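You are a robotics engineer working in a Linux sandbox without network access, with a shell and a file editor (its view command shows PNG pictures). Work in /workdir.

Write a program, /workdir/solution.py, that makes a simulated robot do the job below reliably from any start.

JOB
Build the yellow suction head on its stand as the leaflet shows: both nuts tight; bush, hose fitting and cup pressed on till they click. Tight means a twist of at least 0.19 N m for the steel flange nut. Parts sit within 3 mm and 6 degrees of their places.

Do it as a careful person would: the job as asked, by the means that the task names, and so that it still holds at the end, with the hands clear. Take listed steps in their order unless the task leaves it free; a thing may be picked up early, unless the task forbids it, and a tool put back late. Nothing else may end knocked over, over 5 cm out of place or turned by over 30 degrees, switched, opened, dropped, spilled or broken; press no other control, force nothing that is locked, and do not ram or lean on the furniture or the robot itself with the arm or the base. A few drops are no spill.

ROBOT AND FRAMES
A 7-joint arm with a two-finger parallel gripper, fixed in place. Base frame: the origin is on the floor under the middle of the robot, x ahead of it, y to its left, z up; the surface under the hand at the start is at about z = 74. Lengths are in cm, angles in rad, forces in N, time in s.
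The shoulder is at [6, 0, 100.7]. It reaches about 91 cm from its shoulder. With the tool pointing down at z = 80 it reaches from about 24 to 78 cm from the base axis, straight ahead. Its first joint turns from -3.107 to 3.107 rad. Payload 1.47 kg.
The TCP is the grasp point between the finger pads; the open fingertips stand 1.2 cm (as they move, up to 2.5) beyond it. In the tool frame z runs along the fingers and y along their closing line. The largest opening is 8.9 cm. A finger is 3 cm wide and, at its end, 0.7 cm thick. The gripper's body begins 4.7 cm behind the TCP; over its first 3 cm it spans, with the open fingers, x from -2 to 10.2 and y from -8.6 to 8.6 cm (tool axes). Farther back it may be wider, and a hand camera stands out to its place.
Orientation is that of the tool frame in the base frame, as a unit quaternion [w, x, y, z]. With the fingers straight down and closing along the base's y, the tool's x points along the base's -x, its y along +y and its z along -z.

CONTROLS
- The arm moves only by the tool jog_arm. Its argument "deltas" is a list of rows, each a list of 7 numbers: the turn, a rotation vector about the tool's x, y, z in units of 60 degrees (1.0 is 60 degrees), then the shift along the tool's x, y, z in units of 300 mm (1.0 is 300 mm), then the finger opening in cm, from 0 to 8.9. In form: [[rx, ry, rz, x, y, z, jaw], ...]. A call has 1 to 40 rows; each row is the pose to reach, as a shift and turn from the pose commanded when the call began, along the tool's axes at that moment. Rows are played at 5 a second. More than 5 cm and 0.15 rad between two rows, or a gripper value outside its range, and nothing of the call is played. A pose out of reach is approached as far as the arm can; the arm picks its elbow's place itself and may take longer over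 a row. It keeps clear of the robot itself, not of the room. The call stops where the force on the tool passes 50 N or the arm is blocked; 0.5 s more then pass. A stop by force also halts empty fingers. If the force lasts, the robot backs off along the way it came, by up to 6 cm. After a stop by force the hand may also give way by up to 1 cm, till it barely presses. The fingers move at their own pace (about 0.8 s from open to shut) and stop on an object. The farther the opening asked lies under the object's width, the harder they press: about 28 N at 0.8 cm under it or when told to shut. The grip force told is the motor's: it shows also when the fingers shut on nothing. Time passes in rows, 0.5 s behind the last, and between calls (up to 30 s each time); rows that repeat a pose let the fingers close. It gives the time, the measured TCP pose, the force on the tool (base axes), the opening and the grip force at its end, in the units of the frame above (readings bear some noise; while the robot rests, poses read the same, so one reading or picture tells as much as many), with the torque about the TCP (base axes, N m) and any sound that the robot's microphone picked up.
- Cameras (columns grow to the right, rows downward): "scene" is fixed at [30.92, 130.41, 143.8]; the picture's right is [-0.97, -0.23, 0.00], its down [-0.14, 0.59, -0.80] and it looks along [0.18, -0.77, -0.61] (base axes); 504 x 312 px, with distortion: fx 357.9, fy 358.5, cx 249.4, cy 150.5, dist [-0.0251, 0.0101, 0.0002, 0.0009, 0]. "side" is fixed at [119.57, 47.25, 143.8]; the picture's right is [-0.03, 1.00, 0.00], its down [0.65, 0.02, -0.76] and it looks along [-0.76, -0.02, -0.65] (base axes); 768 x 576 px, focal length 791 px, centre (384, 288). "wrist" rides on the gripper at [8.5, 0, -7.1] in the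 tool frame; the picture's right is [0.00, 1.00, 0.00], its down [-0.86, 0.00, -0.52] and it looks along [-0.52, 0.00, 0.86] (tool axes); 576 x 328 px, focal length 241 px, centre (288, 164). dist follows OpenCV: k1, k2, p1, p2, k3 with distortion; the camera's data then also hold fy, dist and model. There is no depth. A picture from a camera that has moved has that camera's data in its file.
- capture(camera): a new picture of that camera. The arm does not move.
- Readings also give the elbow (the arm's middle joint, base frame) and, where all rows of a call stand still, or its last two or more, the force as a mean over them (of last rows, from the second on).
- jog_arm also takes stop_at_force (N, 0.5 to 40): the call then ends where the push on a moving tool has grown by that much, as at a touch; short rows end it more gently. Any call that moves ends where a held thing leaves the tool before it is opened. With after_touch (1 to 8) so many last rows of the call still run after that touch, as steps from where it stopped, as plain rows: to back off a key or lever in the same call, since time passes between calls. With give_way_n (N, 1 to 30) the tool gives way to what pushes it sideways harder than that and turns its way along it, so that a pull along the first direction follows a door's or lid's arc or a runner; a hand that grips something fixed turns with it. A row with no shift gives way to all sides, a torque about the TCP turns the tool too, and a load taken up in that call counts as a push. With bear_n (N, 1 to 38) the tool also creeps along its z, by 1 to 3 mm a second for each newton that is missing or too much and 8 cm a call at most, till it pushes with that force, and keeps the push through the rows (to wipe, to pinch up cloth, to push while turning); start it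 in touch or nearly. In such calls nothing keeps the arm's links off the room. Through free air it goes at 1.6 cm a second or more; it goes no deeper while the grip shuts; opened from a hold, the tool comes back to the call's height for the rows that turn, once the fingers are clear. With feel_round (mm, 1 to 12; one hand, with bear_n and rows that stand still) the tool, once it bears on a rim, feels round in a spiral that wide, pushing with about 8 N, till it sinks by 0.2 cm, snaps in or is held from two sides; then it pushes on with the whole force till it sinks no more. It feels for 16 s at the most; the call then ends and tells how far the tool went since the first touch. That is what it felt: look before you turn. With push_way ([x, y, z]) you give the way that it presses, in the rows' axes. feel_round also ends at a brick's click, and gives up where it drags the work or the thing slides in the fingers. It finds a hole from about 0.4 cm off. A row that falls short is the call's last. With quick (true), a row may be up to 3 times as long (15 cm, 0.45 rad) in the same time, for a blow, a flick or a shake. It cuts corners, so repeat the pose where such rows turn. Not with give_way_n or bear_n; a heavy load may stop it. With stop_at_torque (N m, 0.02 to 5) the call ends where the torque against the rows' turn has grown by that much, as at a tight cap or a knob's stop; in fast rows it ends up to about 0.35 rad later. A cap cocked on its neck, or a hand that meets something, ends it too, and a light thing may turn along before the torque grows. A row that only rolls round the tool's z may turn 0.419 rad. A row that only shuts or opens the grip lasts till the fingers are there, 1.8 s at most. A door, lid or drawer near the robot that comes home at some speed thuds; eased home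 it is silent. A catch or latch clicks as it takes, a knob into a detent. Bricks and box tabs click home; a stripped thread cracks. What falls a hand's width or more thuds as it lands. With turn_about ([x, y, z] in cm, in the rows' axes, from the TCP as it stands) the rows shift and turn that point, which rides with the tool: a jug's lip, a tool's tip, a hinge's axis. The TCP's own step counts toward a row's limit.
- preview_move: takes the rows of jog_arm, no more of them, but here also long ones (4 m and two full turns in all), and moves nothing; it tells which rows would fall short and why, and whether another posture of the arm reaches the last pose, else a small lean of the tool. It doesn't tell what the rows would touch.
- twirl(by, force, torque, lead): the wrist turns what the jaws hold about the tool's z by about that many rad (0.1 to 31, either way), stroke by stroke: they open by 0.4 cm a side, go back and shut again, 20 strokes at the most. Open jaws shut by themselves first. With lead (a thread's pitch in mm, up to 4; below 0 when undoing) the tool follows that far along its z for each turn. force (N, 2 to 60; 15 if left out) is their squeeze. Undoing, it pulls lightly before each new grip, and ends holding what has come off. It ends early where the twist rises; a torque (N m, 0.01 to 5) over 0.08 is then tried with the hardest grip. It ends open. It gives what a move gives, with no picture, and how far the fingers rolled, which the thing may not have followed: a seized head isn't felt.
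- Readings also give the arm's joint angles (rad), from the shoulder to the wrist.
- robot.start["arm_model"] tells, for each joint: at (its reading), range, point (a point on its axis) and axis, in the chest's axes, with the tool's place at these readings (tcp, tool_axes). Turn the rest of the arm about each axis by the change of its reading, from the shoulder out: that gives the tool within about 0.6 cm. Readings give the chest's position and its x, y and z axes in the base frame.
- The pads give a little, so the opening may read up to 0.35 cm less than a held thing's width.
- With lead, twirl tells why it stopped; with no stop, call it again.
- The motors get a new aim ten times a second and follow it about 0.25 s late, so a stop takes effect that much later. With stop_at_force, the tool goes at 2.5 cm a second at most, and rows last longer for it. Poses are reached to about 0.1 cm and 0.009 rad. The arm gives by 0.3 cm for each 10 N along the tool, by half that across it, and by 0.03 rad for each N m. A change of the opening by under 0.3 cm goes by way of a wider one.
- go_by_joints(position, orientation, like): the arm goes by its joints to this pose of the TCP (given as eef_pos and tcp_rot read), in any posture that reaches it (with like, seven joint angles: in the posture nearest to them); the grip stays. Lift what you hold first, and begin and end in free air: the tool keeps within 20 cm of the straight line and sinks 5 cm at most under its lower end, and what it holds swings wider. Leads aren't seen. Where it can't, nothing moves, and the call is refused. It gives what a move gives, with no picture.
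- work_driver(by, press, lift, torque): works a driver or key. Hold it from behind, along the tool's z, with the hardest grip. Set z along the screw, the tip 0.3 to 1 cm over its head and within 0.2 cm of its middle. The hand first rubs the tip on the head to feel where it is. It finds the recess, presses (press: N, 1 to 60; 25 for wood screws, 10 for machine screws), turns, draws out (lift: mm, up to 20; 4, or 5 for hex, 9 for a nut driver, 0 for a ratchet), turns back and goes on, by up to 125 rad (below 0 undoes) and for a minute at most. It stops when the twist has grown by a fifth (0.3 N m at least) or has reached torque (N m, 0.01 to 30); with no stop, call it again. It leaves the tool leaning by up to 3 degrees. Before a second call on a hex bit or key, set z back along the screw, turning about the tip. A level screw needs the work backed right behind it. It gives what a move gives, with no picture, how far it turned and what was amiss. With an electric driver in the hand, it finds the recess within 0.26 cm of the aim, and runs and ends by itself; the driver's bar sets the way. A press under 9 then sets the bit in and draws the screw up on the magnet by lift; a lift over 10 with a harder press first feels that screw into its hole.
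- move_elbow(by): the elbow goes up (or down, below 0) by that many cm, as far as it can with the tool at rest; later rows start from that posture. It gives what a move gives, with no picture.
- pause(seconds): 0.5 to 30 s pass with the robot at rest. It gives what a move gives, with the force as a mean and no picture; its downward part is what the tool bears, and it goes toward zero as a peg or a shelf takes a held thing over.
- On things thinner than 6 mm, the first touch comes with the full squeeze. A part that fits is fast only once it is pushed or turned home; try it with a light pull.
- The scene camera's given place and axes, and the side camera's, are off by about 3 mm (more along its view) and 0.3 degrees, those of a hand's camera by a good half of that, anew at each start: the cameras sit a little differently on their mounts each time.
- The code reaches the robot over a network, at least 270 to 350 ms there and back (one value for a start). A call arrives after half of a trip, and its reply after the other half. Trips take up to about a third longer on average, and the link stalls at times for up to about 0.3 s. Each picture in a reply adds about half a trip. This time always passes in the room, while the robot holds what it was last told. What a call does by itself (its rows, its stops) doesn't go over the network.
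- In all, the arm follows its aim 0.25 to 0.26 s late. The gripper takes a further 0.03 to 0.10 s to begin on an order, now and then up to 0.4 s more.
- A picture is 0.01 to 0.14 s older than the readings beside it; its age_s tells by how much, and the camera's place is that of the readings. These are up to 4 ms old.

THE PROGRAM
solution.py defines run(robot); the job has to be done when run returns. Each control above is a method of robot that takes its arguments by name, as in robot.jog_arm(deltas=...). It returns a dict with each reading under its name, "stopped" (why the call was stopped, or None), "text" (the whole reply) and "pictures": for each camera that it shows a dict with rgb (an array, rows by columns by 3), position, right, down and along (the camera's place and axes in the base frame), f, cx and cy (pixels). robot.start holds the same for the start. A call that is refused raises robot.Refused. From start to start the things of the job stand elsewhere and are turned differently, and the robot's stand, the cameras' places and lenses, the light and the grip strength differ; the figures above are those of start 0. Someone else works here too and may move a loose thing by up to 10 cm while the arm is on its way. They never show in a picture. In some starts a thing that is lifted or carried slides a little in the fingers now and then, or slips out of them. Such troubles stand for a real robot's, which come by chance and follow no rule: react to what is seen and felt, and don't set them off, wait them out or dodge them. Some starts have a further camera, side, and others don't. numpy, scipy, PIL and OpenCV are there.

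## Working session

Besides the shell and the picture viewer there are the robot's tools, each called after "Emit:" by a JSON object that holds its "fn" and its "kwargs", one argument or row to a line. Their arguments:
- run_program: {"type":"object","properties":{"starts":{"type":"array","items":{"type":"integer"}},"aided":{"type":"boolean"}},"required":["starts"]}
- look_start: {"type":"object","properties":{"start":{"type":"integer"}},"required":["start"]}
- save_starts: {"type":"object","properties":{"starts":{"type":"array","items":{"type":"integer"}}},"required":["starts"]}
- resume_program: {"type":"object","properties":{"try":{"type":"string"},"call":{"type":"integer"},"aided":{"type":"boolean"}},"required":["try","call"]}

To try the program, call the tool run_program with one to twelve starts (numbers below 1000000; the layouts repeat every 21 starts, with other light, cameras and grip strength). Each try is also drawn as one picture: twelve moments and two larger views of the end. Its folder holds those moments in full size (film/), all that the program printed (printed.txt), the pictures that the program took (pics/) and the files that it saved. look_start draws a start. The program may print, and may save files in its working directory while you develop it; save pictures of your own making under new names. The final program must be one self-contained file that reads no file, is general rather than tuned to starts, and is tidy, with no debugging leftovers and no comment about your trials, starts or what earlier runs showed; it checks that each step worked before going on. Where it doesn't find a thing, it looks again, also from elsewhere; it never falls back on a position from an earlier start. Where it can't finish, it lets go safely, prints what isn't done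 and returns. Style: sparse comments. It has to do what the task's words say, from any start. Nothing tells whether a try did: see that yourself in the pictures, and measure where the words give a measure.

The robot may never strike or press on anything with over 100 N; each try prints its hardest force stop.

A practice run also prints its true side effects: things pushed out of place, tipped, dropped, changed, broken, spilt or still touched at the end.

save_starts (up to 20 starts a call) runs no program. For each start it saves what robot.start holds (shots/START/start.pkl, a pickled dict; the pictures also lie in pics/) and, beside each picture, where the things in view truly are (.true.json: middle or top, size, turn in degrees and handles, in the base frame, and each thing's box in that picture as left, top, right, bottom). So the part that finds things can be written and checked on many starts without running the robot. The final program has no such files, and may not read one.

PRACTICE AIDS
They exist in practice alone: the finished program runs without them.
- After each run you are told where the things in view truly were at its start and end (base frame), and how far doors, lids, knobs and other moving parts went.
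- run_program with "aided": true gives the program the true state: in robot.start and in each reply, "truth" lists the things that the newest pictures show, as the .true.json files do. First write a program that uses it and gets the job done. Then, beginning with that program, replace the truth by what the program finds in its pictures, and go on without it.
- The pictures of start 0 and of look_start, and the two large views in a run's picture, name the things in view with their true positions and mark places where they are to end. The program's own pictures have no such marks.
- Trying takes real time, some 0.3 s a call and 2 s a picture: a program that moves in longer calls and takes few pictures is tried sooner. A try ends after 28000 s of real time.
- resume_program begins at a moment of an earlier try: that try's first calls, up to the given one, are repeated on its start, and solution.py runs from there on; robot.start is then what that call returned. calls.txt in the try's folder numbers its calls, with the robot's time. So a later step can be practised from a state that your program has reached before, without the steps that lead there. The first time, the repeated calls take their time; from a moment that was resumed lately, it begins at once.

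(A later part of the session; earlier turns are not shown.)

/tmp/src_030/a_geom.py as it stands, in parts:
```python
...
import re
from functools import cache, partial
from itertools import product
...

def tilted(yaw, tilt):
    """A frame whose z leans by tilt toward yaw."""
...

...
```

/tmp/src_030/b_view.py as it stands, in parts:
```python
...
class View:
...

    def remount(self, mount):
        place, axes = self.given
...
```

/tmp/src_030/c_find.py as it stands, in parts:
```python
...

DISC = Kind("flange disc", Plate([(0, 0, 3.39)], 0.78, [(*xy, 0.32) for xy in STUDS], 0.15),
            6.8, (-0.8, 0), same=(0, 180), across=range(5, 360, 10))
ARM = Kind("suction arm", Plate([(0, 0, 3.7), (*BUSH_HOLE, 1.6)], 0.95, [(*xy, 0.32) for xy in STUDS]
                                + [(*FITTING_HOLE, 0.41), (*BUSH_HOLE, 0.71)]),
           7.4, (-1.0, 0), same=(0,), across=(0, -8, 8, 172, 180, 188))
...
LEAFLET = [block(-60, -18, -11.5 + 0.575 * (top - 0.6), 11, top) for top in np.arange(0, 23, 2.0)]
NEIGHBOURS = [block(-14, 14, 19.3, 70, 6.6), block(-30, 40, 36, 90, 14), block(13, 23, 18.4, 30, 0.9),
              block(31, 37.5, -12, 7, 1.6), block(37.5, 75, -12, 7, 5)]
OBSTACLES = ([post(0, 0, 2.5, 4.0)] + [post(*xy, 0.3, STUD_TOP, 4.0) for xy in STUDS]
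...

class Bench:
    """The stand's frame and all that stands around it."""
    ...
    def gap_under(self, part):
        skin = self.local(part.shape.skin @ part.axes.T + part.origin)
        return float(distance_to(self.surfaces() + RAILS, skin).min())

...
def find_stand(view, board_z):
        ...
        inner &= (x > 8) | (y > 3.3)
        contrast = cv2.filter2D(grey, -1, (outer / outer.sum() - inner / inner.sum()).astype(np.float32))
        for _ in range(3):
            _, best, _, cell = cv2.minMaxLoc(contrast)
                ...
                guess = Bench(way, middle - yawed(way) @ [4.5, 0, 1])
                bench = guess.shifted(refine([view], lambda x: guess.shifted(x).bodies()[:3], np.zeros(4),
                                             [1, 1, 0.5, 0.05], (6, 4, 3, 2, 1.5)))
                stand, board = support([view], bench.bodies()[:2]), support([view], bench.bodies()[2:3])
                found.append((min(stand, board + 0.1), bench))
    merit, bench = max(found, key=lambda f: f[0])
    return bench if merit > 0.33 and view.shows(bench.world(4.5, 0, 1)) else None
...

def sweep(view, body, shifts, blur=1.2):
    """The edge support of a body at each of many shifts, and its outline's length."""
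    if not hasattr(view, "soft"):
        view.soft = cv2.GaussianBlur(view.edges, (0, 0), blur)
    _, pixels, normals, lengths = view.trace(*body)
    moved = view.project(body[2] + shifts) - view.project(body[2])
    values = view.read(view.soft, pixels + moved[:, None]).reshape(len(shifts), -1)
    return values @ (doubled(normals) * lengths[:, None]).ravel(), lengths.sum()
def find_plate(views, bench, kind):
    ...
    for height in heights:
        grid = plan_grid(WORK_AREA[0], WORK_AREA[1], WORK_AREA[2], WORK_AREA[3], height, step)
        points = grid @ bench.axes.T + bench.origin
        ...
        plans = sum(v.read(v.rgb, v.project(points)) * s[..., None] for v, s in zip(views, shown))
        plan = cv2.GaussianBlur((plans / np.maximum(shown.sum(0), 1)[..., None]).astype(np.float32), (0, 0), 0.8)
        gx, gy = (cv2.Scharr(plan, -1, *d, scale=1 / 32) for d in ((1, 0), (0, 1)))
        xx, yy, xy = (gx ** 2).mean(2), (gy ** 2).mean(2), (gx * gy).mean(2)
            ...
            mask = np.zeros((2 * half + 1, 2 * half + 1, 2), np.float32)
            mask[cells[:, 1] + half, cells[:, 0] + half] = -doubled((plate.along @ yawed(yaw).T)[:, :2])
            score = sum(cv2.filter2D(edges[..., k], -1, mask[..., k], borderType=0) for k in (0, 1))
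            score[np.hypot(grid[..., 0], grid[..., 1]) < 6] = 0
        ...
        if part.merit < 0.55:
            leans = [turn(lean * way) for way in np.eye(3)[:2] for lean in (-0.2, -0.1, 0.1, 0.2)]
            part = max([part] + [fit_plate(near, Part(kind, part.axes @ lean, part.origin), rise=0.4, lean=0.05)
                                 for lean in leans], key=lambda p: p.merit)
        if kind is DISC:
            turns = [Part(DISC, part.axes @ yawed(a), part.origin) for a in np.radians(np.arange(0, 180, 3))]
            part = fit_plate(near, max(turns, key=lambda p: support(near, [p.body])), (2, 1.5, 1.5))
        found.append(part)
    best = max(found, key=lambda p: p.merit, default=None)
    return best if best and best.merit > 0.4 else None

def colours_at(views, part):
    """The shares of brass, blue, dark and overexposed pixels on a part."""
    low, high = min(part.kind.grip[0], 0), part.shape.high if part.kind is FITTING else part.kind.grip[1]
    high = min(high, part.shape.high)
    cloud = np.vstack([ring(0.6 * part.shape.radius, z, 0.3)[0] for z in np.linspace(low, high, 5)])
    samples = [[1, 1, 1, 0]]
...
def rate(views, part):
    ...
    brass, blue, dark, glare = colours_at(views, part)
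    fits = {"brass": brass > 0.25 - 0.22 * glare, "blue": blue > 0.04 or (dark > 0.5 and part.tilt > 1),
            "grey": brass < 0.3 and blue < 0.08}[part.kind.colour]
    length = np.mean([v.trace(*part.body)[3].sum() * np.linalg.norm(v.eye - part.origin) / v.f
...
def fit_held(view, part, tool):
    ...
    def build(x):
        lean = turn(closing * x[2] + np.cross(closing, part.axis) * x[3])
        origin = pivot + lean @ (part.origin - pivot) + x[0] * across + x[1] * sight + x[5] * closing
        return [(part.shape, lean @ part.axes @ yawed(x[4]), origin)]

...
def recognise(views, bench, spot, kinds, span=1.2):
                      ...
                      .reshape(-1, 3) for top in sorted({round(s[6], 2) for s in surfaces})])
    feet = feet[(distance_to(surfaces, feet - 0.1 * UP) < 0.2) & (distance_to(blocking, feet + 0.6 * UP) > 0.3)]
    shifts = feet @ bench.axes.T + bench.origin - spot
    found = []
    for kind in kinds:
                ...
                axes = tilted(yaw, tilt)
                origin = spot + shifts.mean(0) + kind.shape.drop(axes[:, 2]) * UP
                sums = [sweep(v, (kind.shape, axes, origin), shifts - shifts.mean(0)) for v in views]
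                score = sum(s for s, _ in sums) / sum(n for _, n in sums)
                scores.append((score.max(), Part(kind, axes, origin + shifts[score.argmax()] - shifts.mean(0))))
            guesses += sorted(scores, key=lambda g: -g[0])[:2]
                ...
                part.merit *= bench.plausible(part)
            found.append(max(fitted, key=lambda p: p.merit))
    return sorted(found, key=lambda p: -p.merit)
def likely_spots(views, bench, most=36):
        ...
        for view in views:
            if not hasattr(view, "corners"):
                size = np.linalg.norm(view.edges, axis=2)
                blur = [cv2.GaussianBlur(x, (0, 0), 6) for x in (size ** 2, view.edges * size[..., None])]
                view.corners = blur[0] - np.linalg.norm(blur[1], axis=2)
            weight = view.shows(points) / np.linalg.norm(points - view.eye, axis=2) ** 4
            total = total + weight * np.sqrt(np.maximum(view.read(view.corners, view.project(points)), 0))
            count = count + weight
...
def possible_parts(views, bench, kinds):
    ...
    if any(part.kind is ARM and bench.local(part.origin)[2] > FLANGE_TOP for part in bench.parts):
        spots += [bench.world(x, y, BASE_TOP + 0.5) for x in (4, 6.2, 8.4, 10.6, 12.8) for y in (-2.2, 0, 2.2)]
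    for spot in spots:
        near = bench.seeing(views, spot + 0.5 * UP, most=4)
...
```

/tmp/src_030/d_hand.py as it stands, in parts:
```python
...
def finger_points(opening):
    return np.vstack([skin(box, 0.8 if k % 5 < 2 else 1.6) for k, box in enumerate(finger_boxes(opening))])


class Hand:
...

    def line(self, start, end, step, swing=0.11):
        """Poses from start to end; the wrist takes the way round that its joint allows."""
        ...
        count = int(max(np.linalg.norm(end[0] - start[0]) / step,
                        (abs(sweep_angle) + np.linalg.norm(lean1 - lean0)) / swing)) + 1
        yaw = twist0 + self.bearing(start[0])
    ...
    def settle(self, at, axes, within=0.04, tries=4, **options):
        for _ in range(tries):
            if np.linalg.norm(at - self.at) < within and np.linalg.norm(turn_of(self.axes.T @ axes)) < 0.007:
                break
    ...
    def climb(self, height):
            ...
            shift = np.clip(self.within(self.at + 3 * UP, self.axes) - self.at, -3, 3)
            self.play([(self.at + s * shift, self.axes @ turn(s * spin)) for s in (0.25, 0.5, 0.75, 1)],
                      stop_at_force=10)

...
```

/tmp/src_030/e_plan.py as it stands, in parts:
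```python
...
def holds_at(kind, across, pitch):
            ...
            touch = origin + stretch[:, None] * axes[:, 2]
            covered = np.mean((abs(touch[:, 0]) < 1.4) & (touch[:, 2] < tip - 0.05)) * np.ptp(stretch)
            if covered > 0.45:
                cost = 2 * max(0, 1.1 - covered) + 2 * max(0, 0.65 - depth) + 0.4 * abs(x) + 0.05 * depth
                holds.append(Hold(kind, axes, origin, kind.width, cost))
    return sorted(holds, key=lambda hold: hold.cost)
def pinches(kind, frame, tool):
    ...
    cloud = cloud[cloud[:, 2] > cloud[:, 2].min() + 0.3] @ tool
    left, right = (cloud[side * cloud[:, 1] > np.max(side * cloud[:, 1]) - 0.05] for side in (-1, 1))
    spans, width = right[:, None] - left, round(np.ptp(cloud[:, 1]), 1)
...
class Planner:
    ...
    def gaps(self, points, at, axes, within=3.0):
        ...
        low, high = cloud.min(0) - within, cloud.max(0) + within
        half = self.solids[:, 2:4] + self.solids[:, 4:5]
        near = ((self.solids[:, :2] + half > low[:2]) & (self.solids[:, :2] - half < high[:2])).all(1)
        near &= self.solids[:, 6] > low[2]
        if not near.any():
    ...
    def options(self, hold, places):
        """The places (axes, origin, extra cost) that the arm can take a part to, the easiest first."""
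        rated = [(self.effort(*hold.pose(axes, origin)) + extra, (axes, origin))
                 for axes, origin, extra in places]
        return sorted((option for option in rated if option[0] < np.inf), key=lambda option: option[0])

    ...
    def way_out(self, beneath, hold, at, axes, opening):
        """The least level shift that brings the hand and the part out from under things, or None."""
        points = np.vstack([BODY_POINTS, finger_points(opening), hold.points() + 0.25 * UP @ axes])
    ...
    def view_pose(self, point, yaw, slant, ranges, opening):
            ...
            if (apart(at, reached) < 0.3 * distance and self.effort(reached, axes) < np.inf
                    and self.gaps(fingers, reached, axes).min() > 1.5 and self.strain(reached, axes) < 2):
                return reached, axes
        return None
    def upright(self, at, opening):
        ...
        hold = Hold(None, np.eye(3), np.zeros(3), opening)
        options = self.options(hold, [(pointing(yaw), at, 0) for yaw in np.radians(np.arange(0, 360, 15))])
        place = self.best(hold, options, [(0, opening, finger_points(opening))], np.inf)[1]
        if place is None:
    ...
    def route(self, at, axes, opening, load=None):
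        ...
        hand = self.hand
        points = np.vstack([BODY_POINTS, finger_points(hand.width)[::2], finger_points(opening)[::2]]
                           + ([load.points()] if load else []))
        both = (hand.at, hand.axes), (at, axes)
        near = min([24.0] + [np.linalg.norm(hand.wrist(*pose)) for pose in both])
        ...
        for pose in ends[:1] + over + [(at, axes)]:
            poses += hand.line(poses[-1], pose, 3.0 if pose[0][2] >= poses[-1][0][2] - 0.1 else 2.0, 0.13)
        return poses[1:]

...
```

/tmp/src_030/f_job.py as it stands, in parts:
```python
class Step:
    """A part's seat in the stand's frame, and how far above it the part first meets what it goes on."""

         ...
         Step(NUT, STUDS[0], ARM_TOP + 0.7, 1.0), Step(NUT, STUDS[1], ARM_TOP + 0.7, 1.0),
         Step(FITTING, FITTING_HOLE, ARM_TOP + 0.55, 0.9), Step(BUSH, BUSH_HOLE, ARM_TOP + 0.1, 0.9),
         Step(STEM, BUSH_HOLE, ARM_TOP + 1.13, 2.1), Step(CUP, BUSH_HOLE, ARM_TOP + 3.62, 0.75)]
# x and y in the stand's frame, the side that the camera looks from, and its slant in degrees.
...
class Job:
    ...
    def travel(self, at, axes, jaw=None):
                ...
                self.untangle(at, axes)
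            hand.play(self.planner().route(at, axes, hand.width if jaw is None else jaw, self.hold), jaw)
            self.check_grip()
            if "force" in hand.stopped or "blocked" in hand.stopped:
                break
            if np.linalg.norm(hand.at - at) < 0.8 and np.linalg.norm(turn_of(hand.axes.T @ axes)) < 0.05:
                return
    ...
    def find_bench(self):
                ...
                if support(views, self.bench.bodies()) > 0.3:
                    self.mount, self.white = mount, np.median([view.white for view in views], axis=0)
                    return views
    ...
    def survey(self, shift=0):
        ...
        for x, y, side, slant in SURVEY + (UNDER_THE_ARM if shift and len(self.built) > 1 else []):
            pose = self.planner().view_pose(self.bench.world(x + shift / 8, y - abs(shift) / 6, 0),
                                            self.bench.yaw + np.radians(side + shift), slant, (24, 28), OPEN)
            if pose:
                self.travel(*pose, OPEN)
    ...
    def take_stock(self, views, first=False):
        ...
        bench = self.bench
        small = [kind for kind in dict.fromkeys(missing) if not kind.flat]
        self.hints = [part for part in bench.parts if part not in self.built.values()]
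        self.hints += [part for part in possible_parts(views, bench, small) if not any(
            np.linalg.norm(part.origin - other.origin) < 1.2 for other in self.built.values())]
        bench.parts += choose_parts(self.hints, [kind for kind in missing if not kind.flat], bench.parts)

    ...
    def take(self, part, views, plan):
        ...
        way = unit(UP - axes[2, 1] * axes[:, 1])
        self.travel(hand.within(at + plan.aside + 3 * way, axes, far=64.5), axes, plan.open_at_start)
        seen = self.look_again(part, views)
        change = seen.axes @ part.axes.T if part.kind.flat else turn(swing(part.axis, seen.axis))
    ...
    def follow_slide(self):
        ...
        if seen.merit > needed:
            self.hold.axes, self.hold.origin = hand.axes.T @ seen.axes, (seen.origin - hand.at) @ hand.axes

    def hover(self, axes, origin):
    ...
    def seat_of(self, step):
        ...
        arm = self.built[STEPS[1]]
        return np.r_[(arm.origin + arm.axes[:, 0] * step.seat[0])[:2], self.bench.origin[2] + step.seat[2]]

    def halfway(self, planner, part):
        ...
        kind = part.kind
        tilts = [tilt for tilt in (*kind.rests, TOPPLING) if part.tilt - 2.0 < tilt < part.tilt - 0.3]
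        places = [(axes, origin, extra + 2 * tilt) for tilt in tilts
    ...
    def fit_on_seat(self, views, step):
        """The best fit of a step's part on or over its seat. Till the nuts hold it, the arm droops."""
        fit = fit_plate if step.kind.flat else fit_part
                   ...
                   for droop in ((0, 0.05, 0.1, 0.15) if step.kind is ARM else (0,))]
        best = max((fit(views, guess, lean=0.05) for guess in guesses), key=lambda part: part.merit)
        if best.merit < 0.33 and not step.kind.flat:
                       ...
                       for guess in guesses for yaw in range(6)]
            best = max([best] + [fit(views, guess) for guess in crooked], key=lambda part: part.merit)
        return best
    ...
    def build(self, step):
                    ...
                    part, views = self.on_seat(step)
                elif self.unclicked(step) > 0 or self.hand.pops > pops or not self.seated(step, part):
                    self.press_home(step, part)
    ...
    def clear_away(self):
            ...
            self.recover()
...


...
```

```bash
cd /workdir && cat > /tmp/e.py <<'EOF'
exec(open('dev/ed.py').read())
sub('src/a_geom.py',("from functools import cache, partial","from functools import cache, cached_property"),
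('''def tilted(yaw, tilt):''','''def angle_between(axes, others):
    return np.linalg.norm(turn_of(axes.T @ others))


def degrees_range(*limits):
    return np.radians(np.arange(*limits))


def tilted(yaw, tilt):'''))
sub('src/b_view.py',('''    def remount(self, mount):''','''    @cached_property
    def soft_edges(self):
        return cv2.GaussianBlur(self.edges, (0, 0), 1.2)

    @cached_property
    def corners(self):
        """High where edges run all ways."""
        size = np.linalg.norm(self.edges, axis=2)
        total, aligned = (cv2.GaussianBlur(x, (0, 0), 6)
                          for x in (size ** 2, self.edges * size[..., None]))
        return total - np.linalg.norm(aligned, axis=2)

    def remount(self, mount):'''))
sub('src/c_find.py',
('''DISC = Kind("flange disc", Plate([(0, 0, 3.39)], 0.78, [(*xy, 0.32) for xy in STUDS], 0.15),''',
 '''STUD_HOLES = [(*xy, 0.32) for xy in STUDS]
DISC = Kind("flange disc", Plate([(0, 0, 3.39)], 0.78, STUD_HOLES, 0.15),'''),
('''0.95, [(*xy, 0.32) for xy in STUDS]
                                + [(*FITTING_HOLE''','''0.95,
                                STUD_HOLES + [(*FITTING_HOLE'''),
('''block(-30, 40, 36, 90, 14), block(13, 23, 18.4, 30, 0.9),
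              block(31, 37.5, -12, 7, 1.6), block''','''block(-30, 40, 36, 90, 14),
              block(13, 23, 18.4, 30, 0.9), block(31, 37.5, -12, 7, 1.6), block'''),
('''        contrast = cv2.filter2D(grey, -1, (outer / outer.sum() - inner / inner.sum()).astype(np.float32))
''','''        kernel = outer / outer.sum() - inner / inner.sum()
        contrast = cv2.filter2D(grey, -1, kernel.astype(np.float32))
'''),
('''                bench = guess.shifted(refine([view], lambda x: guess.shifted(x).bodies()[:3], np.zeros(4),
                                             [1, 1, 0.5, 0.05], (6, 4, 3, 2, 1.5)))
                stand, board = support([view], bench.bodies()[:2]), support([view], bench.bodies()[2:3])
''','''                bench = guess.shifted(refine([view], lambda x: guess.shifted(x).bodies()[:3],
                                             np.zeros(4), [1, 1, 0.5, 0.05], (6, 4, 3, 2, 1.5)))
                bodies = bench.bodies()
                stand, board = support([view], bodies[:2]), support([view], bodies[2:3])
'''),
('''def sweep(view, body, shifts, blur=1.2):''','''def sweep(view, body, shifts):'''),
('''    if not hasattr(view, "soft"):
        view.soft = cv2.GaussianBlur(view.edges, (0, 0), blur)
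''',''),("view.read(view.soft, ","view.read(view.soft_edges, "),
("grid = plan_grid(WORK_AREA[0], WORK_AREA[1], WORK_AREA[2], WORK_AREA[3], height, step)","grid = plan_grid(*WORK_AREA, height, step)"),
('''        plan = cv2.GaussianBlur((plans / np.maximum(shown.sum(0), 1)[..., None]).astype(np.float32), (0, 0), 0.8)
''','''        plan = plans / np.maximum(shown.sum(0), 1)[..., None]
        plan = cv2.GaussianBlur(plan.astype(np.float32), (0, 0), 0.8)
'''),
('''            mask[cells[:, 1] + half, cells[:, 0] + half] = -doubled((plate.along @ yawed(yaw).T)[:, :2])
''','''            tangents = plate.along @ yawed(yaw).T
            mask[cells[:, 1] + half, cells[:, 0] + half] = -doubled(tangents[:, :2])
'''),
('''            leans = [turn(lean * way) for way in np.eye(3)[:2] for lean in (-0.2, -0.1, 0.1, 0.2)]
            part = max([part] + [fit_plate(near, Part(kind, part.axes @ lean, part.origin), rise=0.4, lean=0.05)
                                 for lean in leans], key=lambda p: p.merit)
''','''            leaning = [Part(kind, part.axes @ turn(lean * way), part.origin)
                       for way in np.eye(3)[:2] for lean in (-0.2, -0.1, 0.1, 0.2)]
            part = likeliest([part] + [fit_plate(near, p, rise=0.4, lean=0.05) for p in leaning])
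'''),
('''for a in np.radians(np.arange(0, 180, 3))]''','''for a in degrees_range(0, 180, 3)]'''),
('''    best = max(found, key=lambda p: p.merit, default=None)
''','''    best = likeliest(found)
'''),
("found.append(max(fitted, key=lambda p: p.merit))","found.append(likeliest(fitted))"),
('''class Bench:''','''def likeliest(parts):
    return max(parts, key=lambda part: part.merit, default=None)


class Bench:'''),
('''        skin = self.local(part.shape.skin @ part.axes.T + part.origin)
        return float(distance_to(self.surfaces() + RAILS, skin).min())''','''        points = self.local(part.shape.skin @ part.axes.T + part.origin)
        return float(distance_to(self.surfaces() + RAILS, points).min())'''),
('''    low, high = min(part.kind.grip[0], 0), part.shape.high if part.kind is FITTING else part.kind.grip[1]
    high = min(high, part.shape.high)
''','''    low = min(part.kind.grip[0], 0)
    high = part.shape.high if part.kind is FITTING else min(part.kind.grip[1], part.shape.high)
'''),
('''0.22 * glare, "blue": blue''','''0.22 * glare,
            "blue": blue'''),
('''        origin = pivot + lean @ (part.origin - pivot) + x[0] * across + x[1] * sight + x[5] * closing
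        return [(part.shape, lean @ part.axes @ yawed(x[4]), origin)]''','''        middle = pivot + x[0] * across + x[1] * sight + x[5] * closing
        return [(part.shape, lean @ part.axes @ yawed(x[4]), middle + lean @ (part.origin - pivot))]'''),
('''    feet = feet[(distance_to(surfaces, feet - 0.1 * UP) < 0.2) & (distance_to(blocking, feet + 0.6 * UP) > 0.3)]
''','''    feet = feet[(distance_to(surfaces, feet - 0.1 * UP) < 0.2)
                & (distance_to(blocking, feet + 0.6 * UP) > 0.3)]
'''),
('''                origin = spot + shifts.mean(0) + kind.shape.drop(axes[:, 2]) * UP
                sums = [sweep(v, (kind.shape, axes, origin), shifts - shifts.mean(0)) for v in views]
''','''                origin = spot + shifts.mean(0) + kind.shape.drop(axes[:, 2]) * UP
                around = shifts - shifts.mean(0)
                sums = [sweep(v, (kind.shape, axes, origin), around) for v in views]
'''),
("origin + shifts[score.argmax()] - shifts.mean(0))))","origin + around[score.argmax()])))"),
('''            if not hasattr(view, "corners"):
                size = np.linalg.norm(view.edges, axis=2)
                blur = [cv2.GaussianBlur(x, (0, 0), 6) for x in (size ** 2, view.edges * size[..., None])]
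                view.corners = blur[0] - np.linalg.norm(blur[1], axis=2)
''','''            corners = np.maximum(view.read(view.corners, view.project(points)), 0)
'''),
("weight * np.sqrt(np.maximum(view.read(view.corners, view.project(points)), 0))","weight * np.sqrt(corners)"),
('''BASE_TOP + 0.5) for x in (4, 6.2''','''BASE_TOP + 0.5)
                  for x in (4, 6.2'''))
sub('src/d_hand.py',
("else 1.6) for k, box in","else 1.6)\n                      for k, box in"),
("np.linalg.norm(turn_of(self.axes.T @ axes)) < 0.007","angle_between(self.axes, axes) < 0.007"),
('''            self.play([(self.at + s * shift, self.axes @ turn(s * spin)) for s in (0.25, 0.5, 0.75, 1)],
                      stop_at_force=10)''','''            self.play([(self.at + s * shift, self.axes @ turn(s * spin))
                       for s in (0.25, 0.5, 0.75, 1)], stop_at_force=10)'''),
("step, swing=0.11)","step, angle=0.11)"),("lean0)) / swing)","lean0)) / angle)"))
sub('src/e_plan.py',
('''            covered = np.mean((abs(touch[:, 0]) < 1.4) & (touch[:, 2] < tip - 0.05)) * np.ptp(stretch)
''','''            on_pad = (abs(touch[:, 0]) < 1.4) & (touch[:, 2] < tip - 0.05)
            covered = np.mean(on_pad) * np.ptp(stretch)
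'''),
('''                cost = 2 * max(0, 1.1 - covered) + 2 * max(0, 0.65 - depth) + 0.4 * abs(x) + 0.05 * depth
''','''                cost = (2 * max(0, 1.1 - covered) + 2 * max(0, 0.65 - depth)
                        + 0.4 * abs(x) + 0.05 * depth)
'''),
("(cloud[side * cloud[:, 1] > np.max(side * cloud[:, 1]) - 0.05] for side in (-1, 1))","(cloud[y > y.max() - 0.05] for y in (-cloud[:, 1], cloud[:, 1]))"),
('''        half = self.solids[:, 2:4] + self.solids[:, 4:5]
        near = ((self.solids[:, :2] + half > low[:2]) & (self.solids[:, :2] - half < high[:2])).all(1)
''','''        middle, half = self.solids[:, :2], self.solids[:, 2:4] + self.solids[:, 4:5]
        near = ((middle + half > low[:2]) & (middle - half < high[:2])).all(1)
'''),
("The places (axes, origin, extra cost) that the arm can take a part to, the easiest first.","Of the places (axes, origin, extra cost), those within reach, the easiest first."),
("sorted((option for option in rated if option[0] < np.inf), key=lambda option: option[0])","sorted((each for each in rated if each[0] < np.inf), key=lambda each: each[0])"),
("The least level shift that brings the hand and the part out from under things, or None.","The least level shift that brings hand and part out from under things, or None."),
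("> 1.5 and self.strain(reached","> 1.5\n                    and self.strain(reached"),
('''        options = self.options(hold, [(pointing(yaw), at, 0) for yaw in np.radians(np.arange(0, 360, 15))])
''','''        options = self.options(hold, [(pointing(yaw), at, 0) for yaw in degrees_range(0, 360, 15)])
'''),
('''        points = np.vstack([BODY_POINTS, finger_points(hand.width)[::2], finger_points(opening)[::2]]
                           + ([load.points()] if load else []))
''','''        fingers = [finger_points(width)[::2] for width in (hand.width, opening)]
        points = np.vstack([BODY_POINTS, *fingers] + ([load.points()] if load else []))
'''),
('''            poses += hand.line(poses[-1], pose, 3.0 if pose[0][2] >= poses[-1][0][2] - 0.1 else 2.0, 0.13)
''','''            sinking = pose[0][2] < poses[-1][0][2] - 0.1
            poses += hand.line(poses[-1], pose, 2.0 if sinking else 3.0, 0.13)
'''))
sub('src/f_job.py',
("A part's seat in the stand's frame, and how far above it the part first meets what it goes on.","A part's seat in the stand's frame, and how far above it the part first touches."),
('''0.55, 0.9), Step(BUSH''','''0.55, 0.9),
         Step(BUSH'''),
('''            hand.play(self.planner().route(at, axes, hand.width if jaw is None else jaw, self.hold), jaw)
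''','''            opening = hand.width if jaw is None else jaw
            hand.play(self.planner().route(at, axes, opening, self.hold), jaw)
'''),
("np.linalg.norm(turn_of(hand.axes.T @ axes)) < 0.05","angle_between(hand.axes, axes) < 0.05"),
("np.median([view.white for view in views], axis=0)","np.median([v.white for v in views], axis=0)"),
('''            pose = self.planner().view_pose(self.bench.world(x + shift / 8, y - abs(shift) / 6, 0),
                                            self.bench.yaw + np.radians(side + shift), slant, (24, 28), OPEN)
''','''            point = self.bench.world(x + shift / 8, y - abs(shift) / 6, 0)
            yaw = self.bench.yaw + np.radians(side + shift)
            pose = self.planner().view_pose(point, yaw, slant, (24, 28), OPEN)
'''),
("choose_parts(self.hints, [kind for kind in missing if not kind.flat], bench.parts)","choose_parts(self.hints, small, bench.parts)"),
("small = [kind for kind in dict.fromkeys(missing) if not kind.flat]","small = [kind for kind in missing if not kind.flat]"),
('''possible_parts(views, bench, small) if not any(
            np.linalg.norm(part.origin - other.origin) < 1.2 for other in self.built.values())]''','''possible_parts(views, bench, dict.fromkeys(small))
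                       if all(np.linalg.norm(part.origin - other.origin) >= 1.2
                              for other in self.built.values())]'''),
('''        self.travel(hand.within(at + plan.aside + 3 * way, axes, far=64.5), axes, plan.open_at_start)
''','''        above = hand.within(at + plan.aside + 3 * way, axes, far=64.5)
        self.travel(above, axes, plan.open_at_start)
'''),
('''            self.hold.axes, self.hold.origin = hand.axes.T @ seen.axes, (seen.origin - hand.at) @ hand.axes
''','''            self.hold.axes = hand.axes.T @ seen.axes
            self.hold.origin = (seen.origin - hand.at) @ hand.axes
'''),
('''        return np.r_[(arm.origin + arm.axes[:, 0] * step.seat[0])[:2], self.bench.origin[2] + step.seat[2]]
''','''        hole = arm.origin + arm.axes[:, 0] * step.seat[0]
        return np.r_[hole[:2], self.bench.origin[2] + step.seat[2]]
'''),
("if part.tilt - 2.0 < tilt < part.tilt - 0.3]","if 0.3 < part.tilt - tilt < 2.0]"),
("The best fit of a step's part on or over its seat. Till the nuts hold it, the arm droops.","The best fit of a part on or over its seat. Till the nuts hold it, the arm droops."),
("best = max((fit(views, guess, lean=0.05) for guess in guesses), key=lambda part: part.merit)","best = likeliest(fit(views, guess, lean=0.05) for guess in guesses)"),
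("best = max([best] + [fit(views, guess) for guess in crooked], key=lambda part: part.merit)","best = likeliest([best] + [fit(views, guess) for guess in crooked])"),
('''                elif self.unclicked(step) > 0 or self.hand.pops > pops or not self.seated(step, part):''','''                elif (self.unclicked(step) > 0 or self.hand.pops > pops
                      or not self.seated(step, part)):'''),
('''            self.travel(self.bench.world(6, -3, 25), pointing(self.hand.bearing(self.bench.origin)), OPEN)
''','''            axes = pointing(self.hand.bearing(self.bench.origin))
            self.travel(self.bench.world(6, -3, 25), axes, OPEN)
'''))
import re,glob
for f in glob.glob('src/[c-f]*.py'):
    s=open(f).read(); s=re.sub(r'np\.radians\(np\.arange\(([^()]*)\)\)',r'degrees_range(\1)',s); open(f,'w').write(s)
EOF
python3 /tmp/e.py && awk 'length>100{print FILENAME":"FNR": "$0}' src/*.py; grep -n "degrees_range" src/*.py | cut -c1-130; sh mk.sh
```

```text
src/c_find.py:72:               block(13, 23, 18.4, 30, 0.9), block(31, 37.5, -12, 7, 1.6), block(37.5, 75, -12, 7, 5)]
src/c_find.py:291:             turns = [Part(DISC, part.axes @ yawed(a), part.origin) for a in degrees_range(0, 180, 3)]
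src/a_geom.py:59:def degrees_range(*limits):
src/c_find.py:197:    for yaw in degrees_range(0, 180, 4):
src/c_find.py:259:    yaws = degrees_range(0, 360, 3) if kind is ARM else [0.0]
src/c_find.py:291:            turns = [Part(DISC, part.axes @ yawed(a), part.origin) for a in degrees_range(0, 180, 3)]
src/c_find.py:415:            yaws = degrees_range(0, 360, 8 if kind is STEM else 15)
src/e_plan.py:177:        for yaw, pitch, roll in product(degrees_range(0, 360, 7.5),
src/e_plan.py:211:        options = self.options(hold, [(pointing(yaw), at, 0) for yaw in degrees_range(0, 360, 15)])
src/f_job.py:153:        for side in degrees_range(-135, 136, 22.5):
src/f_job.py:331:        frames = [tilted(yaw, tilt) @ yawed(spin) for yaw in degrees_range(0, 360, 30)
```

```bash
cd /workdir && cat mk.sh && wc -l src/*.py && awk 'length>100 {print FILENAME": "FNR": "length}' src/*.py && sed -n 66,78p src/c_find.py && sed -n 285,296p src/c_find.py
```

```text
cd /workdir; if [ "$1" = final ]; then cat src/*.py > solution.py; else cat src/*.py dev/trace.py > solution.py; fi; python3 -m py_compile solution.py
  205 src/a_geom.py
  146 src/b_view.py
  482 src/c_find.py
  166 src/d_hand.py
  247 src/e_plan.py
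  592 src/f_job.py
 1838 total
src/c_find.py: 72: 101
src/c_find.py: 291: 101
SURFACES = [block(-80, 90, TABLE_EDGE, 90, TABLE), block(-16.2, 27.8, -12.2, 7.8, 0),
            block(29.3, 75, -12.2, 7.8, 0), block(-5, 14, -4.8, 4.8, BASE_TOP),
            post(0, 0, 3.6, FLANGE_TOP, 4.0)]
RAILS = [block(-13.4, -11, 1.6, 2.4, 0.8), block(-14.2, -10.2, -8.4, -7.6, 0.8)]
LEAFLET = [block(-60, -18, -11.5 + 0.575 * (top - 0.6), 11, top) for top in np.arange(0, 23, 2.0)]
NEIGHBOURS = [block(-14, 14, 19.3, 70, 6.6), block(-30, 40, 36, 90, 14),
              block(13, 23, 18.4, 30, 0.9), block(31, 37.5, -12, 7, 1.6), block(37.5, 75, -12, 7, 5)]
OBSTACLES = ([post(0, 0, 2.5, 4.0)] + [post(*xy, 0.3, STUD_TOP, 4.0) for xy in STUDS]
             + [post(*holder) for holder in HOLDERS] + RAILS + LEAFLET + NEIGHBOURS)


def distances(solids, points):
    """From each point to each solid; below zero inside."""
        part = fit_plate(near, Part(kind, yawed(bench.yaw + yaw), at), rise=0.3)
        if part.merit < 0.55:
            leaning = [Part(kind, part.axes @ turn(lean * way), part.origin)
                       for way in np.eye(3)[:2] for lean in (-0.2, -0.1, 0.1, 0.2)]
            part = likeliest([part] + [fit_plate(near, p, rise=0.4, lean=0.05) for p in leaning])
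        if kind is DISC:
            turns = [Part(DISC, part.axes @ yawed(a), part.origin) for a in degrees_range(0, 180, 3)]
            part = fit_plate(near, max(turns, key=lambda p: support(near, [p.body])), (2, 1.5, 1.5))
        found.append(part)
    best = likeliest(found)
    return best if best and best.merit > 0.4 else None
```

```bash
cd /workdir && cat src/a_geom.py src/b_view.py
```

```text
"""Builds the yellow suction head on its stand. Lengths are in cm, forces in N."""
import re
from functools import cache, cached_property
from itertools import product

import cv2
import numpy as np
from scipy.spatial.transform import Rotation

UP = np.array([0.0, 0.0, 1.0])


class Trouble(Exception):
    """A step didn't work."""


class Lost(Trouble):
    """A part showed nowhere."""


def unit(v):
    v = np.asarray(v, float)
    return v / np.maximum(np.linalg.norm(v, axis=-1, keepdims=True), 1e-9)


def turn(vector):
    return Rotation.from_rotvec(vector).as_matrix()


def turn_of(matrix):
    return Rotation.from_matrix(matrix).as_rotvec()


def yawed(angle):
    c, s = np.cos(angle), np.sin(angle)
    return np.array([[c, -s, 0], [s, c, 0], [0, 0, 1.0]])


def wrap(angle, period=2 * np.pi):
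    return (angle + period / 2) % period - period / 2


def heading(v):
    return np.arctan2(v[1], v[0])


def apart(a, b):
    return np.hypot(a[0] - b[0], a[1] - b[1])


def between(a, b):
    return np.arccos(np.clip(np.dot(a, b), -1, 1))


def angle_between(axes, others):
    return np.linalg.norm(turn_of(axes.T @ others))


def degrees_range(*limits):
    return np.radians(np.arange(*limits))


def tilted(yaw, tilt):
    """A frame whose z leans by tilt toward yaw."""
    return yawed(yaw) @ turn([0, tilt, 0])


def swing(start, end):
    """The least turn that takes one direction to another."""
    return unit(np.cross(start, end)) * between(start, end)


def pointing(yaw, pitch=0.0):
    """Tool down, its camera toward yaw; a positive pitch lifts the camera."""
    return yawed(yaw) @ np.diag([1.0, -1.0, -1.0]) @ turn([0, pitch, 0])


def ring(radius, z=0.0, spacing=0.1):
    a = np.linspace(0, 2 * np.pi, max(12, int(2 * np.pi * radius / spacing)), endpoint=False)
    c, s = np.cos(a), np.sin(a)
    return np.c_[radius * c, radius * s, np.full(len(a), z)], np.c_[-s, c, 0 * a]


def segment(start, end, spacing=0.1):
    count = max(2, int(np.linalg.norm(end - start) / spacing))
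    share = (np.arange(count)[:, None] + 0.5) / count
    return start + share * (end - start), np.tile(unit(end - start), (count, 1))


class Turned:
    """A round part, given by the (radius, z) outline of its half section."""
    spins = (0.0,)

    def __init__(self, section, spacing=0.1):
        self.section = np.array(section, float)
        self.spacing = spacing
        self.radius = self.section[:, 0].max()
        self.low, self.high = self.section[:, 1].min(), self.section[:, 1].max()
        cells = np.round((self.section - [0, self.low]) * 100).astype(np.int32) + [0, 5]
        solid = cv2.fillPoly(np.zeros(cells.max(0)[::-1] + 6, np.uint8), [cells], 1)
        self.solid = cv2.erode(solid, np.ones((3, 3), np.uint8)) > 0
        self.skin = np.vstack([ring(r, z, 1.0)[0] for r, z in self.section])
        self.outlines = {}

    def contains(self, points):
        r = np.minimum(np.hypot(points[..., 0], points[..., 1]) * 100, self.solid.shape[1] - 1)
        z = np.clip((points[..., 2] - self.low) * 100 + 5.5, 0, self.solid.shape[0] - 1)
        return self.solid[z.astype(int), r.astype(int)]

    def outline_at(self, degrees):
        eye = tilted(0, np.radians(degrees))[:, 2]
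        pieces = [ring(r, z, self.spacing) for r, z in self.section if r > 0]
        for (r0, z0), (r1, z1) in zip(self.section, self.section[1:]):
            if z1 - z0 < 0.15 or abs((r1 - r0) * eye[2]) >= (z1 - z0) * eye[0]:
                continue
            graze = np.arccos((r1 - r0) * eye[2] / ((z1 - z0) * eye[0]))
            pieces += [segment(yawed(a) @ [r0, 0, z0], yawed(a) @ [r1, 0, z1], self.spacing)
                       for a in (graze, -graze)]
        return self.unhidden(pieces, eye)

    def unhidden(self, pieces, eye):
        points, tangents = (np.vstack(x) for x in zip(*pieces))
        rays = points[:, None] + np.arange(0.04, 2 * self.radius + 2, 0.04)[:, None] * eye
        seen = ~self.contains(rays).any(1)
        return points[seen], tangents[seen]

    def outline(self, eye):
        """The edge points and their tangents that show from eye, in the part's frame."""
        degrees = 3 * round(np.degrees(between(unit(eye), UP)) / 3)
        if degrees not in self.outlines:
            self.outlines[degrees] = self.outline_at(degrees)
        spin = yawed(heading(eye)).T
        return tuple(x @ spin for x in self.outlines[degrees])

    def drop(self, axis):
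        """How far the lowest point lies under the origin."""
        return np.max(self.section[:, 0] * np.hypot(*axis[:2]) - self.section[:, 1] * axis[2])


class Hexed(Turned):
    """A round part whose widest stretch is a hexagon, its flats facing along x."""
    spins = np.radians([0, 15, 30, 45])

    def outline(self, eye):
        eye, pieces = unit(eye), []
        low, high = self.section[self.section[:, 0] == self.radius, 1]
        facing = [np.cos(k * np.pi / 3 - heading(eye)) > 0 for k in range(6)]
        corners = [yawed((k - 0.5) * np.pi / 3) @ [1.155 * self.radius, 0, 0] for k in range(7)]
        for k in range(6):
            if facing[k] or facing[k - 1]:
                pieces.append(segment(corners[k] + low * UP, corners[k] + high * UP))
            pieces += [segment(corners[k] + z * UP, corners[k + 1] + z * UP)
                       for z, end in ((low, -1), (high, 1)) if facing[k] or end * eye[2] > 0]
        points, tangents = super().outline(eye)
        slim = np.hypot(points[:, 0], points[:, 1]) < self.radius - 0.05
        flats = self.unhidden(pieces, eye)
        return np.vstack([points[slim], flats[0]]), np.vstack([tangents[slim], flats[1]])


class Plate:
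    """A flat part whose top is at z = 0: the hull of some circles, with holes."""
    spins = (0.0,)

    def __init__(self, circles, thickness, holes=(), spacing=0.25):
        self.spacing, self.thickness = spacing, thickness
        cloud = np.vstack([ring(r, 0, 0.02)[0][:, :2] + (x, y) for x, y, r in circles])
        hull = cloud[cv2.convexHull(cloud.astype(np.float32), returnPoints=False)[:, 0]]
        hull = np.vstack([hull, hull[:1]])
        way = np.r_[0, np.cumsum(np.linalg.norm(np.diff(hull, axis=0), axis=1))]
        at = np.arange(0, way[-1], spacing)
        self.rim = np.c_[np.interp(at, way, hull[:, 0]), np.interp(at, way, hull[:, 1]), 0 * at]
        self.along = unit(np.roll(self.rim, -1, 0) - np.roll(self.rim, 1, 0))
        self.skin = self.rim[::4] - thickness * UP
        self.holes = [(ring(r)[0] + (x, y, 0), ring(r)[1]) for x, y, r in holes]

    def outline(self, eye):
        facing = np.sum((eye - self.rim) * np.cross(self.along, UP), axis=1) > 0
        pieces = [(self.rim - np.outer(facing * self.thickness, UP), self.along), *self.holes]
        return tuple(np.vstack(x) for x in zip(*pieces))


def oblong(x0, x1, y0, y1, radius):
    return [(x, y, radius) for x in (x0 + radius, x1 - radius) for y in (y0 + radius, y1 - radius)]


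def fingertip(opening):
    """How far the fingertips stand beyond the TCP."""
    return np.sqrt(5.47 ** 2 - (opening / 2 - 0.9) ** 2) - 2.94


def finger_boxes(opening):
    y, z = opening / 2, fingertip(opening)
    one = [((-1.5, 1.5), (y, y + 0.7), (z - 3.8, z)),
           ((-1.0, 1.0), (y + 0.4, y + 1.35), (z - 4.0, z - 0.6)),
           ((-1.5, 1.5), (y - 0.1, y + 2.0), (z - 5.4, z - 3.7)),
           ((-1.5, 1.5), (y + 0.5, y + 3.3), (z - 7.0, z - 4.9)),
           ((-0.7, 0.7), (y + 2.0, y + 4.6), (z - 8.5, z - 5.8))]
    return one + [(xs, (-ys[1], -ys[0]), zs) for xs, ys, zs in one]


def box_points(box, spacing):
    axes = [np.linspace(a, b, int((b - a) / spacing) + 2) for a, b in box]
    return np.stack(np.meshgrid(*axes), -1).reshape(-1, 3)


LENS_AT = np.array([8.5, 0.0, -7.1])
LENS_AXES = np.array([[0, 1, 0], [-0.8558, 0, -0.5174], [-0.5174, 0, 0.8558]]).T


class View:
    """A picture of the hand camera. mount corrects the camera's place and turn."""

    def __init__(self, picture, opening, mount, white=None):
        self.given = (np.array(picture["position"], float),
                      np.array([picture[k] for k in ("right", "down", "along")], float).T)
        self.f = picture["f"]
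        self.middle = np.array([picture["cx"], picture["cy"]]) - 0.5
        self.remount(mount)
        self.rgb = np.asarray(picture["rgb"], np.float32)
        self.free = np.ones(self.rgb.shape[:2], np.uint8)
        for box in finger_boxes(opening):
            seen = (box_points(box, 9) - LENS_AT) @ LENS_AXES
            corners = np.round(self.middle + self.f * seen[:, :2] / seen[:, 2:]).astype(np.int32)
            cv2.fillConvexPoly(self.free, cv2.convexHull(corners), 0)
        self.free = cv2.erode(self.free, np.ones((11, 11), np.uint8), borderValue=0)
        pixels = self.rgb[self.free > 0][::7]
        level = np.percentile(pixels.mean(1), 75)
        bright = pixels[pixels.mean(1) >= level]
        palest = np.median(bright[bright[:, 2] >= np.median(bright[:, 2])], axis=0)
        self.white = np.maximum(palest, 60) if white is None else white
        smooth = cv2.GaussianBlur(self.rgb * (200 / max(level, 60)), (0, 0), 0.6)
        self.gx = cv2.Scharr(smooth, -1, 1, 0, scale=1 / 32)
        self.gy = cv2.Scharr(smooth, -1, 0, 1, scale=1 / 32)
        xx, yy, xy = (self.gx ** 2).mean(2), (self.gy ** 2).mean(2), (self.gx * self.gy).mean(2)
        norm = self.free / (xx + yy + 0.4 * cv2.GaussianBlur(xx + yy, (0, 0), 1.5) + 4.0 ** 2)
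        self.edges = np.dstack([(xx - yy) * norm, 2 * xy * norm]).astype(np.float32)

    @cached_property
    def soft_edges(self):
        return cv2.GaussianBlur(self.edges, (0, 0), 1.2)

    @cached_property
    def corners(self):
        """High where edges run all ways."""
        size = np.linalg.norm(self.edges, axis=2)
        total, aligned = (cv2.GaussianBlur(x, (0, 0), 6)
                          for x in (size ** 2, self.edges * size[..., None]))
        return total - np.linalg.norm(aligned, axis=2)

    def remount(self, mount):
        place, axes = self.given
        self.eye, self.axes = place + axes @ mount[:3], axes @ turn(mount[3:6])

    def project(self, points):
        seen = (points - self.eye) @ self.axes
        return self.middle + self.f * seen[..., :2] / np.maximum(seen[..., 2:], 0.5)

    def read(self, image, pixels):
        pixels = np.asarray(pixels, np.float32)
        flat = pixels.reshape(-1, pixels.shape[-2] if pixels.ndim > 1 else 1, 2)
        values = cv2.remap(image, flat, None, cv2.INTER_LINEAR)
        return values.reshape(pixels.shape[:-1] + image.shape[2:])

    def shows(self, points):
        return self.read(self.free, self.project(points)) > 0

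    def trace(self, shape, axes, origin):
        """A shape's outline: its own points, their pixels, normals and lengths in pixels."""
        points, tangents = shape.outline(np.linalg.solve(axes, self.eye - origin))
        pixels = self.project(points @ axes.T + origin)
        step = self.project((points + 0.01 * tangents) @ axes.T + origin) - pixels
        return points, pixels, unit(step[:, ::-1] * [1, -1]), 10 * np.hypot(*step.T)

    def nearest_edges(self, pixels, normals, reach):
        """Along each normal: the offset of the best edge, its weight and its bright side."""
        steps = np.arange(-reach - 0.5, reach + 0.6, 0.5)
        probes = pixels[:, None] + steps[:, None] * normals[:, None]
        gx, gy = self.read(self.gx, probes), self.read(self.gy, probes)
        nx, ny = normals.T[:, :, None, None]
        across, along = gx * nx + gy * ny, gx * ny - gy * nx
        size = np.sqrt((across ** 2).mean(2))
        peak = (size[:, 1:-1] >= size[:, :-2]) & (size[:, 1:-1] > size[:, 2:])
        merit = peak * np.sqrt(size[:, 1:-1]) * np.exp(-0.7 * (steps[1:-1] / reach) ** 2)
        rows, best = np.arange(len(pixels)), merit.argmax(1) + 1
        a, b, c = (size[rows, best + k] for k in (-1, 0, 1))
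        offset = steps[best] + np.clip(0.25 * (a - c) / np.minimum(a - 2 * b + c, -1e-6), -0.5, 0.5)
        weight = b ** 2 / (b ** 2 + 4 * (along[rows, best] ** 2).mean(1) + 8.0 ** 2)
        weight *= peak.any(1) * self.read(self.free, pixels)
        return offset, weight, np.sign(across[rows, best].sum(1))


def doubled(normals):
    nx, ny = normals.T
    return np.c_[nx * nx - ny * ny, 2 * nx * ny]


def support(views, bodies):
    """The share of the bodies' outlines that lies on edges in the pictures."""
    found = total = 1e-6
    for view in views:
        for body in bodies:
            _, pixels, normals, lengths = view.trace(*body)
            found += lengths @ np.sum(view.read(view.edges, pixels) * doubled(normals), axis=1)
            total += lengths @ view.read(view.free, pixels)
    return found / total


def refine(views, build, start, spread, reaches=(3, 2, 1.5, 1.5), remount=False):
    """Moves the bodies of build(x) onto the edges; with remount, x ends with the camera's mount."""
    x, spread = np.array(start, float), np.array(spread, float)
    for reach in reaches:
        terms = []
        for view in views:
            if remount:
                view.remount(x[-6:])
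            for index, body in enumerate(build(x)):
                points, pixels, normals, _ = view.trace(*body)
                offset, weight, bright = view.nearest_edges(pixels, normals, reach)
                good = weight > 0.1
                terms.append((view, index, points[good], normals[good],
                              (np.sum(pixels * normals, axis=1) + offset)[good],
                              weight[good], bright[good]))
        weights = np.concatenate([t[5] for t in terms])
        bright = np.concatenate([t[6] for t in terms])

        def misfit(values):
            bodies = build(values)
            if remount:
                for each in views:
                    each.remount(values[-6:])
            return np.concatenate([
                np.sum(v.project(p @ bodies[i][1].T + bodies[i][2]) * n, axis=1) - aim
                for v, i, p, n, aim, _, _ in terms])

        errors = misfit(x)
        # The last column is the bloom that shifts every edge toward its dark side.
        slopes = np.column_stack([(misfit(x + d) - errors) * 100 for d in np.diag(spread / 100)]
                                 + [0.3 * bright])
        prior = np.r_[(x - start) / spread, 0]
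        step = np.zeros(len(prior))
        for _ in range(6):
            w = weights / (1 + ((errors + slopes @ step) / (0.3 * reach)) ** 2) ** 2
            step = -np.linalg.solve(slopes.T @ (slopes * w[:, None]) + np.eye(len(step)),
                                    slopes.T @ (w * errors) + prior)
        x = x + step[:-1] * spread
    if remount:
        for view in views:
            view.remount(x[-6:])
    return x
```

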